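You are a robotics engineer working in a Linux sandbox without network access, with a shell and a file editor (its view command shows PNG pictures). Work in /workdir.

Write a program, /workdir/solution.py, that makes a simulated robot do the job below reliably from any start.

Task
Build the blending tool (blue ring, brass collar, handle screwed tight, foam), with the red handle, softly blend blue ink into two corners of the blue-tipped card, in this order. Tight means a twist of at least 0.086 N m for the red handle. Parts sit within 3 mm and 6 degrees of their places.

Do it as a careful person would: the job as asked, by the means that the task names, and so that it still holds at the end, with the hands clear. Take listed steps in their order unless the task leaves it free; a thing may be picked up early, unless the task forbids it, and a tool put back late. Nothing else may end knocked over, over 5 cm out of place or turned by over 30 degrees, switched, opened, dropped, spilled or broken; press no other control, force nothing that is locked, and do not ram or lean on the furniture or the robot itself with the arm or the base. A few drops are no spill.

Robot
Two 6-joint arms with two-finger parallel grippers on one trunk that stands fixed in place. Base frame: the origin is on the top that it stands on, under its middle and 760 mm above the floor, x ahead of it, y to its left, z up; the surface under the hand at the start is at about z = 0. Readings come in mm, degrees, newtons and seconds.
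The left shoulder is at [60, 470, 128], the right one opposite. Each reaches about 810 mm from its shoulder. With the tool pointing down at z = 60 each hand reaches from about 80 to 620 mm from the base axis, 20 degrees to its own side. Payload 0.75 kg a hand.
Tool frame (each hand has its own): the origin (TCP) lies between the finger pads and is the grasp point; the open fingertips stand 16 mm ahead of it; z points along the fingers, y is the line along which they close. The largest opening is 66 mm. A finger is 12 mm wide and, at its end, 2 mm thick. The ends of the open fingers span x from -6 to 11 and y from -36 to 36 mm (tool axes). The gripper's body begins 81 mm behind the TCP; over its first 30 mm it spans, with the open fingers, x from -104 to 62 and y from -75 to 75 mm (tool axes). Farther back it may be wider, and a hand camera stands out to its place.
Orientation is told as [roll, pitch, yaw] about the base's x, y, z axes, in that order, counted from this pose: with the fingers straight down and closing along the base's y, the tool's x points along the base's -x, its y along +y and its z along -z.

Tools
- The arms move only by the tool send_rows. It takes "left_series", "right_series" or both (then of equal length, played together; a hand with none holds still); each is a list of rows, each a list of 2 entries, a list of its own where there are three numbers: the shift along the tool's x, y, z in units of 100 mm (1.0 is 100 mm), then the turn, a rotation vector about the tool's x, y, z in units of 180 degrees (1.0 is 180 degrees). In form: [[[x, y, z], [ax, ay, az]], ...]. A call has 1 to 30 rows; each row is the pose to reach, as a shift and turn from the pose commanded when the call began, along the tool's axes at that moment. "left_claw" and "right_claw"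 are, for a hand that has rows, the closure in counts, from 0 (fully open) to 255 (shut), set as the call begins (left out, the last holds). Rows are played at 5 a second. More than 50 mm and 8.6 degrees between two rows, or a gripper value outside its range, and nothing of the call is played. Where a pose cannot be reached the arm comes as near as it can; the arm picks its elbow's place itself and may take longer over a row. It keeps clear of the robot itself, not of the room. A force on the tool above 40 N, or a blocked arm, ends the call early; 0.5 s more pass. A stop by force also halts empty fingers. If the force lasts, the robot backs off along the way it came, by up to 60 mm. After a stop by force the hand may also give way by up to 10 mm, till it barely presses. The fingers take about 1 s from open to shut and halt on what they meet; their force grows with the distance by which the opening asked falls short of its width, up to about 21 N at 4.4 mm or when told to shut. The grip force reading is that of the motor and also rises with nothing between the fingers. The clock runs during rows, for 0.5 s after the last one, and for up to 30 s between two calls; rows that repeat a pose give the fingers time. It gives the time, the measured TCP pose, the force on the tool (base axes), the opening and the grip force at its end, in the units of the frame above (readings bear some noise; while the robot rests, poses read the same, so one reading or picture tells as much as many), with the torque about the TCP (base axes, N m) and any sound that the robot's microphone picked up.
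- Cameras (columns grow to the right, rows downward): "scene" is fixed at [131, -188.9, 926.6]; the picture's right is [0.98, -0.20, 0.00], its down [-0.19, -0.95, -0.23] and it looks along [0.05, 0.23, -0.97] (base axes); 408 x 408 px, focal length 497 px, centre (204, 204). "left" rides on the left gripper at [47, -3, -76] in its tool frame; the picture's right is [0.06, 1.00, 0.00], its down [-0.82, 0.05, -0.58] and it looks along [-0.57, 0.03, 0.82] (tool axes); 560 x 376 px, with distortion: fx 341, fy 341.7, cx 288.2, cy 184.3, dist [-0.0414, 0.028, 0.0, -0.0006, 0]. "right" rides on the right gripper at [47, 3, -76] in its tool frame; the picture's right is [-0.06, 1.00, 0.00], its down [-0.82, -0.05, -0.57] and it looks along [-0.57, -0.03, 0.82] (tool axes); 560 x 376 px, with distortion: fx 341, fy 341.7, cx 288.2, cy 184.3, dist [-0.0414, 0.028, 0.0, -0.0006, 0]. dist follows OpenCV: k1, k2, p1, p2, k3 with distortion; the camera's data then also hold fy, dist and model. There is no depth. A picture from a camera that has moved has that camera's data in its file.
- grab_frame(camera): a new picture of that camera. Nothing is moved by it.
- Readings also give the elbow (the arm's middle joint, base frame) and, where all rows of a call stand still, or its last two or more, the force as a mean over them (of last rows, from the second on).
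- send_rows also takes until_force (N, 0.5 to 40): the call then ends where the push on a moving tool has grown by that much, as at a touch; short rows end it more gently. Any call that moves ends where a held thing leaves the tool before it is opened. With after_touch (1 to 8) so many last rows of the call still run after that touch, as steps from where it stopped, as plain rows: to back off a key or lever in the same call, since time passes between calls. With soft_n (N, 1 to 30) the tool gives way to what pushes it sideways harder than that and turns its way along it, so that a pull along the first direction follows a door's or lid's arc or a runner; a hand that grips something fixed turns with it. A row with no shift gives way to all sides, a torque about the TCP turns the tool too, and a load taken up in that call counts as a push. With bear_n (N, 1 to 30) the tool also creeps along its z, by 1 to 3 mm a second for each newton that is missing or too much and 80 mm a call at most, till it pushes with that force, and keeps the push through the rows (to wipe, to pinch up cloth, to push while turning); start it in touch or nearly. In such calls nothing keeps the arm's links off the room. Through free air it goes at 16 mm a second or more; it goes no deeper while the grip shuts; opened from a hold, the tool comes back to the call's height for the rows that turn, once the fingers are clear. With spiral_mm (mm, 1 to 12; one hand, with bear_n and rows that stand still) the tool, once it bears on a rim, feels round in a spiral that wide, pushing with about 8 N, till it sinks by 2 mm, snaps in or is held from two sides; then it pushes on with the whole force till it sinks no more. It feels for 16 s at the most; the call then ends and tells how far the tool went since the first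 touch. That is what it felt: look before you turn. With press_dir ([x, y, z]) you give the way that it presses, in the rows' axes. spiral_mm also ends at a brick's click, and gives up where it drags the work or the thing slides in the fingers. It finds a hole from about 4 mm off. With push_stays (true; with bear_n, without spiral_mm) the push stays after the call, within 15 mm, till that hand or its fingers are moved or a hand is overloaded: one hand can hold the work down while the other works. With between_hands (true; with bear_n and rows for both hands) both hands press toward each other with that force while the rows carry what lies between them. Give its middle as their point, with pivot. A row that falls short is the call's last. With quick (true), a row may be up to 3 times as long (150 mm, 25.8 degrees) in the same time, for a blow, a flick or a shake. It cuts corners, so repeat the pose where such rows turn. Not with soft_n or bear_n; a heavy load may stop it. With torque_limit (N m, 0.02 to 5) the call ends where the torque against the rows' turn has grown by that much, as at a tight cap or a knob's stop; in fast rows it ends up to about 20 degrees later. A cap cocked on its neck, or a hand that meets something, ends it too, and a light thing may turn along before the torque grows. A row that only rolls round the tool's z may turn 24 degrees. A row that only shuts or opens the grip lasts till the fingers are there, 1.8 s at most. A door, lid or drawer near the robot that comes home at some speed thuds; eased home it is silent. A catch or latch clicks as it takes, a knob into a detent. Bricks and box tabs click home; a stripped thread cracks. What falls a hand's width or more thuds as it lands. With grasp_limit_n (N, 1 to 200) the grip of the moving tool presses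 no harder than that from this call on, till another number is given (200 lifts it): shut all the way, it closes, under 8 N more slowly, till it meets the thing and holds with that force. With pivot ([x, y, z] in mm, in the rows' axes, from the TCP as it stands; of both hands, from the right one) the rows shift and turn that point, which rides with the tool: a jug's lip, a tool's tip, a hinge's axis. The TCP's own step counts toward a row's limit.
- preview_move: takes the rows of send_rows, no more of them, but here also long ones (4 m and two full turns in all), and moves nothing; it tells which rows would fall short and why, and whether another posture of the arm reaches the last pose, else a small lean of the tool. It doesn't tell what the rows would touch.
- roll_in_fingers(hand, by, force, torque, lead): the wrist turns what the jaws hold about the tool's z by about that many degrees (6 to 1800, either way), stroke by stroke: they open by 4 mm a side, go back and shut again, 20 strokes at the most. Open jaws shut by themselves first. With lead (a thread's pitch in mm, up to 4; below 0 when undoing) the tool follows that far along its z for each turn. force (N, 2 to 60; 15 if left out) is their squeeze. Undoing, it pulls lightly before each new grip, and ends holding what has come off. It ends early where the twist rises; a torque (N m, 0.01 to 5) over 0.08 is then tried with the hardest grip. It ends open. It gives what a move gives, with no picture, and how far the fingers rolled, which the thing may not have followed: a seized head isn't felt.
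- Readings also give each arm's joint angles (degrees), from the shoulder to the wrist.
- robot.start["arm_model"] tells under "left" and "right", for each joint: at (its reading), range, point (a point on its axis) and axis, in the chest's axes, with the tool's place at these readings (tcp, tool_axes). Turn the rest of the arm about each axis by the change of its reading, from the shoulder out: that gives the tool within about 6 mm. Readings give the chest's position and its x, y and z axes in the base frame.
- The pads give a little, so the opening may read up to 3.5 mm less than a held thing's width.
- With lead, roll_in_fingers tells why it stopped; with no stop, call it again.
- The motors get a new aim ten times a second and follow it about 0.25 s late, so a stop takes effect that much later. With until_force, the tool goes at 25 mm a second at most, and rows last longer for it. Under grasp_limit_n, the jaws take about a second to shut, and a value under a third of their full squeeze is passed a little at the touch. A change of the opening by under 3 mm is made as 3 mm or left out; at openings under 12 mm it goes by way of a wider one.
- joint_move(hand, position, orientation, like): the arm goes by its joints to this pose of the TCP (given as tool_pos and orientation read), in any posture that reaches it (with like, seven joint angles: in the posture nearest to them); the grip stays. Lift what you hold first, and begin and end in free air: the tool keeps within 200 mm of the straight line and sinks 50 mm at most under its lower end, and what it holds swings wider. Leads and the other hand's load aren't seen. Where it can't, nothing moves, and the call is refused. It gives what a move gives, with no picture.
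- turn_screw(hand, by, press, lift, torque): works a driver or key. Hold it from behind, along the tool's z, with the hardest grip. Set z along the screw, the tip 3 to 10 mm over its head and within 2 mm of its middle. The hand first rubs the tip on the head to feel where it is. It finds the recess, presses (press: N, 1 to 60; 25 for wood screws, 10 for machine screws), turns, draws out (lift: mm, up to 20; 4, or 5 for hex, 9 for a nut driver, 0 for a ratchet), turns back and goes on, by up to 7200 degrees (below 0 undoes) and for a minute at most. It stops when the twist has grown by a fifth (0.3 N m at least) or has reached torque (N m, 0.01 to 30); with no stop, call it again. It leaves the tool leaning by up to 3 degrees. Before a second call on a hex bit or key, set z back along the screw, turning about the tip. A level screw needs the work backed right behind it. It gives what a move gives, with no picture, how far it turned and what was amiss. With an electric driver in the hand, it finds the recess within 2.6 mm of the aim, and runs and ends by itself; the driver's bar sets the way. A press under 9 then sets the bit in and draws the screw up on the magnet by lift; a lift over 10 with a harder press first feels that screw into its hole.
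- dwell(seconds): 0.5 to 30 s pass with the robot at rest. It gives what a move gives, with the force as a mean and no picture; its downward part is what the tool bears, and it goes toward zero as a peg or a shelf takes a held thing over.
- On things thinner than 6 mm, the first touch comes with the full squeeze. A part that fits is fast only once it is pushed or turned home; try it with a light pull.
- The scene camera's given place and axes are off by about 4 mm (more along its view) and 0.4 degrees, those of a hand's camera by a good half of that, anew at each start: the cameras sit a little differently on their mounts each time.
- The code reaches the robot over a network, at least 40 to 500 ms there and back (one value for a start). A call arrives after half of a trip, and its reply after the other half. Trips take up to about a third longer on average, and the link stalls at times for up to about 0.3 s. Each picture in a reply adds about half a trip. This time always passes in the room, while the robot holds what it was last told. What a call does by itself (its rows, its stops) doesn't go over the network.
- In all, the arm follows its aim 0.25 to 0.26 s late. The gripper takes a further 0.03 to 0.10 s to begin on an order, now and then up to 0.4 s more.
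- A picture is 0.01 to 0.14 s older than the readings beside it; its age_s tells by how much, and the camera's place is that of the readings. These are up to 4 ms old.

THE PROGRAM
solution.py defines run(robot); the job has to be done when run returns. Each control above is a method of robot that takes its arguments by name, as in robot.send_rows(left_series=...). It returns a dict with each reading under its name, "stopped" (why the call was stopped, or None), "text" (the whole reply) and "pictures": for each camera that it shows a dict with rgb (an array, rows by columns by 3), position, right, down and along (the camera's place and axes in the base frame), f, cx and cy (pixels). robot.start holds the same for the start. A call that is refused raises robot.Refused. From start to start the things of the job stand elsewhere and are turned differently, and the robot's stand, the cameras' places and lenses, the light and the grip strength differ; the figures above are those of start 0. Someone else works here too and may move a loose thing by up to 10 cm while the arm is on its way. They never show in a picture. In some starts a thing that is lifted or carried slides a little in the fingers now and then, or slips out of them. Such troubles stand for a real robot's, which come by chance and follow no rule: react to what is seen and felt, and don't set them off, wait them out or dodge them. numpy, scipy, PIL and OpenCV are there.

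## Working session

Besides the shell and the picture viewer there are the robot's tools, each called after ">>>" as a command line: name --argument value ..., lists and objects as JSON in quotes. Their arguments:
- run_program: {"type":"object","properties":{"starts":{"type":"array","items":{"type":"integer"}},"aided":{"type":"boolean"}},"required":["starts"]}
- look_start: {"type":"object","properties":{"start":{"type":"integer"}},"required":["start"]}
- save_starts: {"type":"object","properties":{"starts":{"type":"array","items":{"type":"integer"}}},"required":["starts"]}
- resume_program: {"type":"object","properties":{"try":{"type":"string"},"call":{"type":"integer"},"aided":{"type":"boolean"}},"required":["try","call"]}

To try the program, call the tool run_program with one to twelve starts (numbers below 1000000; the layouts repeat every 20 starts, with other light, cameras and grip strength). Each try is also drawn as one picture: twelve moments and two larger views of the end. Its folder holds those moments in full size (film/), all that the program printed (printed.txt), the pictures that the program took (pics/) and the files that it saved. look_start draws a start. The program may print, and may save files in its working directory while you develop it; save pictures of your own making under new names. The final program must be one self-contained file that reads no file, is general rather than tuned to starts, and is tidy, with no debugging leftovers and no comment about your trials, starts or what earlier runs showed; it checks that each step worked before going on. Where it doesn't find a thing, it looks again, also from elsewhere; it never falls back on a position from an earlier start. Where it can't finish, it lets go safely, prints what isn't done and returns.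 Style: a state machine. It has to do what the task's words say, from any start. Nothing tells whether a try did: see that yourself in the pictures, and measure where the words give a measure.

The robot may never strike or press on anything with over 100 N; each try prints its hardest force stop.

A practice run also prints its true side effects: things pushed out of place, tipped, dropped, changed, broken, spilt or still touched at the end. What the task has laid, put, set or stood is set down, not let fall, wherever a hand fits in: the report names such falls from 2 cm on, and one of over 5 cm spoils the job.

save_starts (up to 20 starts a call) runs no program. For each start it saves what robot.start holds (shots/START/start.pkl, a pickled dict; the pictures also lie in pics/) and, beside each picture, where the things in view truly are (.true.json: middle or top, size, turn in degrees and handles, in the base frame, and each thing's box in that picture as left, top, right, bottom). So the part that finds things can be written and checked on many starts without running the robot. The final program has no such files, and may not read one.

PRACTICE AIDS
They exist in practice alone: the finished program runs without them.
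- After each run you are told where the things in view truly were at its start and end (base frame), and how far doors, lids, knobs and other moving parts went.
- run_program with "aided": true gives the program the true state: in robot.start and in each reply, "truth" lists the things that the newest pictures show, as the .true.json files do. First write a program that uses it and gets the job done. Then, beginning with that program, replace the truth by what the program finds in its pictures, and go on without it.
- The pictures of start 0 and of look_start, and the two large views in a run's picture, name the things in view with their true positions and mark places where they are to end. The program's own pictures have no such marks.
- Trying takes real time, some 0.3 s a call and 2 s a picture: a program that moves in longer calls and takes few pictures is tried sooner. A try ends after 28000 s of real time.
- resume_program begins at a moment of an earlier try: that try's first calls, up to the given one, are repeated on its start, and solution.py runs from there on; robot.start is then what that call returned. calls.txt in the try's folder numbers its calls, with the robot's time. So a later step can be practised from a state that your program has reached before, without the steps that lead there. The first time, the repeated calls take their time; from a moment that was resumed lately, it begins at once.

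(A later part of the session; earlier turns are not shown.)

```bash
cd /workdir && n=$(grep -n "^class Job" solution.py | cut -d: -f1); sed -n "$((n-25)),\$p" solution.py | head -330
```

```text
# The middle of the right hand's side of the table, and the place where the two hands meet.
WORK_MIDDLE, MEETING = np.array([270.0, -100.0, 0.0]), np.array([290.0, -10.0, 140.0])
# The handle's thread (turns, mm a turn), and the twist that counts as tight (N m).
SCREW_TURNS, PITCH, TIGHT = 3.95, 0.8, 0.086


class State(enum.Enum):
    CALIBRATE = "measuring the arms"
    SURVEY = "finding the things"
    INSPECT = "checking the tool"
    RING = "the blue ring"
    COLLAR = "the brass collar"
    STAND = "standing the handle up"
    SCREW = "screwing the handle on"
    TIGHTEN = "tightening the handle"
    FOAM = "the foam"
    HAND_OVER = "passing the tool to the left hand"
    INK = "inking the foam"
    BLEND = "blending two corners"
    PUT_AWAY = "putting the tool down"
    DONE = "done"
    GIVE_UP = "giving up"


class Job:
    """The state machine. Each state is a method of the same name that returns the next state."""
    MOST_FAILURES, MOST_VISITS = 7, 45
    # Where to aim beside the stud's middle (tool x and y), attempt by attempt.
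    STUD_NUDGES = [(0, 0), (0, 0), (-0.8, 0), (0.8, 0), (0, 0.7), (0, -0.7), (-1.6, 0), (1.6, 0)]
    # Yaw, lean, sideways tip and distance of the calibration's views, for the right hand.
    CALIBRATION_VIEWS = [(0, -10, 0, 230), (30, 0, 0, 220), (-45, -15, 0, 220), (105, 5, 0, 225), (-75, -15, 0, 210),
                         (45, -10, 28, 230), (55, 0, -28, 240), (0, 25, 0, 260)]
    # Place and yaw of the views over each hand's side of the table, and of further ones for a wider search.
    SURVEY_VIEWS = {"right": [(290, 10, -85), (150, -135, 0), (290, -290, 90), (430, -135, 180)],
                    "left": [(290, 50, 80), (170, 230, 0), (280, 400, -90)]}
    WIDER_VIEWS = {"right": [(300, -200, -90), (290, -330, 0), (290, -100, 20), (300, -60, 130), (280, -260, 170)],
                   "left": [(300, 250, 90), (290, 300, 0), (290, 100, -20), (300, 60, -130), (300, 260, -170)]}

    def __init__(self, robot):
        self.robot, self.room = robot, Room()
        self.left, self.right = Hand(robot, "left", self.room), Hand(robot, "right", self.room)
        self.calibration = Calibration([self.left, self.right])
        self.state, self.failures, self.visits = State.CALIBRATE, collections.Counter(), collections.Counter()
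        self.overview = {}
        self.stack, self.tight, self.blue_corner = HEAD, False, None
        self.turns, self.patches, self.rounds_since_ink = 0.0, None, None
        self.depth, self.gain, self.card_home, self.doubted = 1.5, 0.04, None, False

    @property
    def faults(self):
        """The errors after which the hands are emptied and the job goes on."""
        return Trouble, self.robot.Refused, LookupError, ValueError, cv2.error

    def run(self):
        while self.state not in (State.DONE, State.GIVE_UP):
            self.visits[self.state] += 1
            try:
                if self.visits[self.state] > self.MOST_VISITS:
                    raise Trouble("it makes no headway")
                self.state = getattr(self, self.state.name.lower())()
            except self.faults as trouble:
                print(f"Trouble with {self.state.value}: {trouble}")
                self.state = self.recover()
        self.finish()

    def recover(self):
        """Empty and raise the hands, and tell where to go on."""
        self.failures[self.state] += 1
        if not self.secure() or self.failures[self.state] >= self.MOST_FAILURES or self.visits[self.state] > self.MOST_VISITS:
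            return State.GIVE_UP
        return self.state if self.state in (State.CALIBRATE, State.SURVEY) else State.INSPECT

    def secure(self):
        for _ in range(4):
            try:
                for hand in sorted((self.left, self.right), key=lambda hand: hand.grip is not None):
                    self.empty(hand)
                return True
            except self.faults as trouble:
                print(f"Trouble with emptying the hands: {trouble}")
        return False

    def empty(self, hand):
        hand.read(self.robot.dwell(seconds=0.5))
        if hand.grip and hand.width < hand.grip.width / 2:
            self.room.fits[hand.grip.part] = Fit(at_height(hand.pose()[0], 0))
            hand.grip = None
        if hand.grip:
            self.use(hand).lift(30)
            hand.put_down(unsure=35.0 if hand.grip.part.shape.height > 50 else 8.0, look=False)
        elif not hand.parked:
            hand.open(max(34.0, hand.width + 10))
            if hand.pose()[0][2] < 150:
                hand.back_off(50)

    def finish(self):
        for hand in (self.left, self.right):
            try:
                hand.park()
            except self.faults as trouble:
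                print(f"Could not park the {hand.hand} hand: {trouble}")
        step = STACKS.index(self.stack)
        steps = {"the blue ring": step >= 1, "the brass collar": step >= 2, "the red handle, screwed tight": self.tight,
                 "the foam": step >= 4, "two blended corners": self.patches == [],
                 "leaving the tool upright on the table": self.state is State.DONE}
        missing = [name for name, done in steps.items() if not done]
        print("Not done: " + "; ".join(missing) if missing else "The job is done.")

    # ------------------------------------------------------------ finding things

    def use(self, hand):
        """Make room for one hand by parking the other."""
        (self.left if hand is self.right else self.right).park()
        return hand

    def look_around(self, hand, places):
        self.use(hand)
        if not hand.grip and hand.width < 60:
            hand.open(66)
        shots = []
        for x, y, yaw in places:
            hand.travel(hand.within_reach(np.array([x, y, 220.0]), tool_pose(yaw, -10)), tool_pose(yaw, -10))
            shots.append(hand.shoot())
        return shots

    def nearest_hand(self, point):
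        return self.right if norm((point - self.right.shoulder)[:2]) < 590 else self.left

    def examine(self, parts, point, attempt=0, hand=None):
        """Look closely at a place; the one of these parts that lies near it, with its fit, or None."""
        hand = self.use(hand or self.nearest_hand(point))
        if not hand.grip and hand.width < 50:
            hand.open(66)
        shots = hand.look_at(point, max(part.shape.height for part in parts), attempt)
        found = [(fit, part) for part in parts for fit in part.find(shots, point, 120, attempt > 0)[:1]]
        fit, part = max(found, key=lambda entry: entry[0].support, default=(Fit(point), None))
        if fit.support < 0.4:
            return None
        for other in parts:
            self.room.fits.pop(other, None)
        self.room.note(part, fit)
        return part, fit

    def locate(self, parts, hand=None):
        """Find one of these parts: first where it was last, then all over the table."""
        known = [part.middle(self.room.fits[part]) for part in parts if part in self.room.fits]
        searches = [(self.right, self.SURVEY_VIEWS), (self.left, self.SURVEY_VIEWS),
                    (self.right, self.WIDER_VIEWS), (self.left, self.WIDER_VIEWS)]
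        for attempt in range(len(searches) + 1):
            for point in known:
                for again in range(3):
                    found = self.examine(parts, point, attempt + again, hand)
                    if not found:
                        break
                    part, fit = found
                    if fit.support > 0.55 and norm((part.middle(fit) - point)[:2]) < 25:
                        return found
                    point = part.middle(fit)
            if attempt < len(searches) and hand in (None, searches[attempt][0]):
                searcher, views = searches[attempt]
                shots = self.look_around(searcher, views[searcher.hand])
                fits = [(fit.support, part.middle(fit)) for part in parts for fit in part.find(shots, WORK_MIDDLE, 700)[:2]]
                known = [point for support, point in sorted(fits, key=lambda entry: -entry[0])[:2] if support > 0.3]
        raise Trouble(f"the {parts[0].name} is not to be found")

    def find_slab(self, slab, shots):
        """Enter the place of a slab if the shots show it; of several cards, the one with a blue corner."""
        places = slab.find(shots)
        if slab is CARD:
            tints = {place: np.nan_to_num(corner_tints(shots, place)).max() for place in places}
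            places = sorted((place for place in places if tints[place] > 0.06), key=tints.get, reverse=True)
        if places:
            place, before = places[0], self.room.places.get(slab, places[0])
            self.room.note_slab(Place(slab, place.centre, place.yaw + 180 * (place.axes[0] @ before.axes[0] < 0)))
        return bool(places)

    def watch(self, slab, point, attempt=0):
        """Shots of the card or the pad around a point; None if it had gone and was found elsewhere."""
        shots = self.use(self.left).look_at(point, 0, attempt)
        place = max((slab.track(shots, self.room.places[slab], reach) for reach in (14, 30)), key=lambda found: found.support)
        if place.support > 0.5:
            self.room.note_slab(place)
            return shots
        for views in (self.SURVEY_VIEWS, self.WIDER_VIEWS):
            shots += self.look_around(self.left, views["left"])
            if self.find_slab(slab, shots):
                return None
        raise Trouble(f"the {slab.name} is not to be found")

    def has_moved(self, slab):
        """A last look at the card or the pad from close by. Little of it shows there, so a doubt counts only once running."""
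        shot, place = self.left.shoot(), self.room.places[slab]
        self.left.check_firm_grip()
        in_view = shot.shows(place.at(slab.OUTLINE * slab.half)).mean() > 0.2
        self.doubted = in_view and not self.doubted and slab.track([shot], place, 3, least=0.2).support < 0.4
        return self.doubted

    # ------------------------------------------------------------ the states

    def calibrate(self):
        """Fit each arm's errors to the grain of the table, and bring both arms into one frame."""
        shift = 25.0 * self.failures[State.CALIBRATE]
        for hand in (self.right, self.left):
            self.use(hand)
            agreed = []
            for yaw, lean, tip, distance in self.CALIBRATION_VIEWS:
                yaw, tip = -hand.side * yaw, -hand.side * tip
                R = turn(heading(yaw) * math.radians(tip)) @ tool_pose(yaw, lean)
                hand.move(hand.view_pose(np.array([270, (60 + shift) * hand.side, 0]), R, distance, 22), R)
                agreed.append(self.calibration.add(View(hand.snap(), hand, hand.q.copy())))
            self.overview[hand.hand] = []
            for x, y, yaw in self.SURVEY_VIEWS[hand.hand]:
                hand.move([x, y, 220], tool_pose(yaw, -10))
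                self.overview[hand.hand].append(View(hand.snap(), hand, hand.q.copy()))
                agreed.append(self.calibration.add(self.overview[hand.hand][-1]))
            if sum(agreed) < 8:
                raise Trouble(f"the {hand.hand} camera's views do not agree")
        if not self.calibration.join():
            raise Trouble("the two cameras' views do not agree")
        return State.SURVEY

    def survey(self):
        """Chart the table, and note roughly where the job's things lie."""
        shots = {hand: [Shot(view.picture, view.arm, view.q, 66) for view in views] for hand, views in self.overview.items()}
        everything = [Shot(view.picture, view.arm, view.q, 66) for view in self.calibration.views]
        self.room.chart(everything)
        for slab, hand in ((FELT, self.right), (CARD, self.left), (PAD, self.left)):
            if not self.find_slab(slab, shots[hand.hand]):
                shots[hand.hand] += self.look_around(hand, self.WIDER_VIEWS[hand.hand])
                self.room.chart(everything + shots["left"] + shots["right"])
                if not self.find_slab(slab, shots[hand.hand]):
                    raise Trouble(f"the {slab.name} is not to be found")
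        for place in list(self.room.places.values()):
            self.room.note_slab(place)
        self.blue_corner = np.nanargmax(corner_tints(shots["left"], self.room.places[CARD]))
        for part in (HEAD, RING, COLLAR, HANDLE, FOAM):
            for fit in part.find(shots["right"], WORK_MIDDLE, 700)[:1]:
                self.room.note(part, fit)
        self.calibration = self.overview = None
        return State.INSPECT

    def inspect(self):
        """See how far the tool is built, and go on from there."""
        step = STACKS.index(self.stack)
        self.stack, fit = self.locate(STACKS[3:] if self.tight else STACKS[max(step - 1, 0):min(step + 2, 4)])
        if self.stack.colour == "red" and (fit.tilt > 1 or fit.foot[2] > 4):
            self.stand_up(self.stack, fit)
            return State.INSPECT
        if self.stack is WITH_HANDLE:
            return State.FOAM if self.tight else State.TIGHTEN if self.turns > SCREW_TURNS - 0.5 else State.SCREW
        if self.stack is WITH_FOAM:
            return State.DONE if self.patches == [] else State.HAND_OVER
        return {HEAD: State.RING, WITH_RING: State.COLLAR, WITH_COLLAR: State.STAND}[self.stack]

    def ring(self):
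        return self.add_washer(RING, HEAD_TOP)

    def collar(self):
        return self.add_washer(COLLAR, RING_TOP)

    def add_washer(self, part, seat):
        """Take a washer, laying it flat first if need be, and lower it over the stud."""
        hand = self.right
        for _ in range(4):
            fit = self.locate([part])[1]
            holder = self.pick(part, fit, disc_grasps(part, fit), 14.0, 2 * part.shape.radius + np.array([-4, 1]))
            if holder.grip.axis[2] > 0:
                holder.grip.foot, holder.grip.axis = holder.grip.foot + part.shape.height * holder.grip.axis, -holder.grip.axis
            holder.lift(25)
            if holder is hand and angle_between(hand.grip.axis, -UP) < 20:
                break
            holder.put_down(also=hand)
        else:
            raise Trouble(f"the {part.name} does not lie flat")
        self.onto_stud(0.0, seat)
        self.room.fits.pop(self.stack)
        hand.let_go(hand.width + 11)
        self.stack = STACKS[STACKS.index(self.stack) + 1]
        self.room.fits[self.stack] = Fit(at_height(self.room.fits.pop(part).foot, 0))
        return State.INSPECT

    def pick(self, part, fit, options, stand_off, widths, hands=None):
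        """Take a part with the first hand that has a grasp for it."""
        options = list(options)
        for hand in hands or (self.right, self.left):
            grasp = hand.choose_grasp(part, options)[1]
            if grasp:
                self.use(hand).take(part, fit, grasp, stand_off, widths)
                return hand
        raise Trouble(f"there is no room to grasp the {part.name}")

    def onto_stud(self, roll, seat):
        """Lower the part in the right hand over the stud, down to the height `seat` over the head's foot."""
        hand, stack, R = self.right, self.room.fits[self.stack], None

        def goal(height):
            return stack.at(height) - R @ hand.grip.foot

        for nudge in self.STUD_NUDGES:
            if R is None:
                R = self.stud_axes(stack, roll)
                hand.travel(goal(STUD_TOP + 26), R)
            shot = hand.shoot()
            seen = refine(self.stack.sights([shot]), stack, (3, 2, 1.5, 1, 0.7, 0.5), (3, 0.05, 0.01))
            if seen.support < 0.55 and self.clings(shot):
                hand.move(goal(STUD_TOP + 4), R, step=5)
                hand.lower(stack.at(STUD_TOP - 10)[2], hand.grip.foot, step=2.0, push=3.5, straight=True)
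                return
            if seen.support < 0.55 or norm(seen.foot - stack.foot) > 4:
                stack, R = self.locate([self.stack], hand)[1], None
                continue
            self.room.fits[self.stack] = seen
            R, foot = hand.grip.upright(R), hand.grip.foot
            stack = Fit(seen.foot + R[:, :2] @ nudge)
            hand.home_in(goal(STUD_TOP), R, foot, 2.0, 0.5, 3)
            hand.lower(stack.at(STUD_TOP - 5)[2], foot, step=1.8, push=3.5, toward=stack.at(STUD_TOP))
            height = hand.locus(foot)[0][2] - stack.foot[2]
            if height < STUD_TOP - 2.4:
                if seat < STUD_TOP - 8:
                    hand.follow(hand.line(goal(seat + 4), R, 3), free=False)
                    hand.lower(stack.at(seat - 3)[2], foot, step=2.5, push=3.5, straight=True)
                return
            if height > STUD_TOP + 1:
                hand.grip.foot = foot - (height - STUD_TOP) * hand.grip.axis
            stack = seen
            hand.move(goal(STUD_TOP + 26), R, step=7)
        raise Trouble(f"the {hand.grip.part.name} does not go over the stud")

    def clings(self, shot):
```

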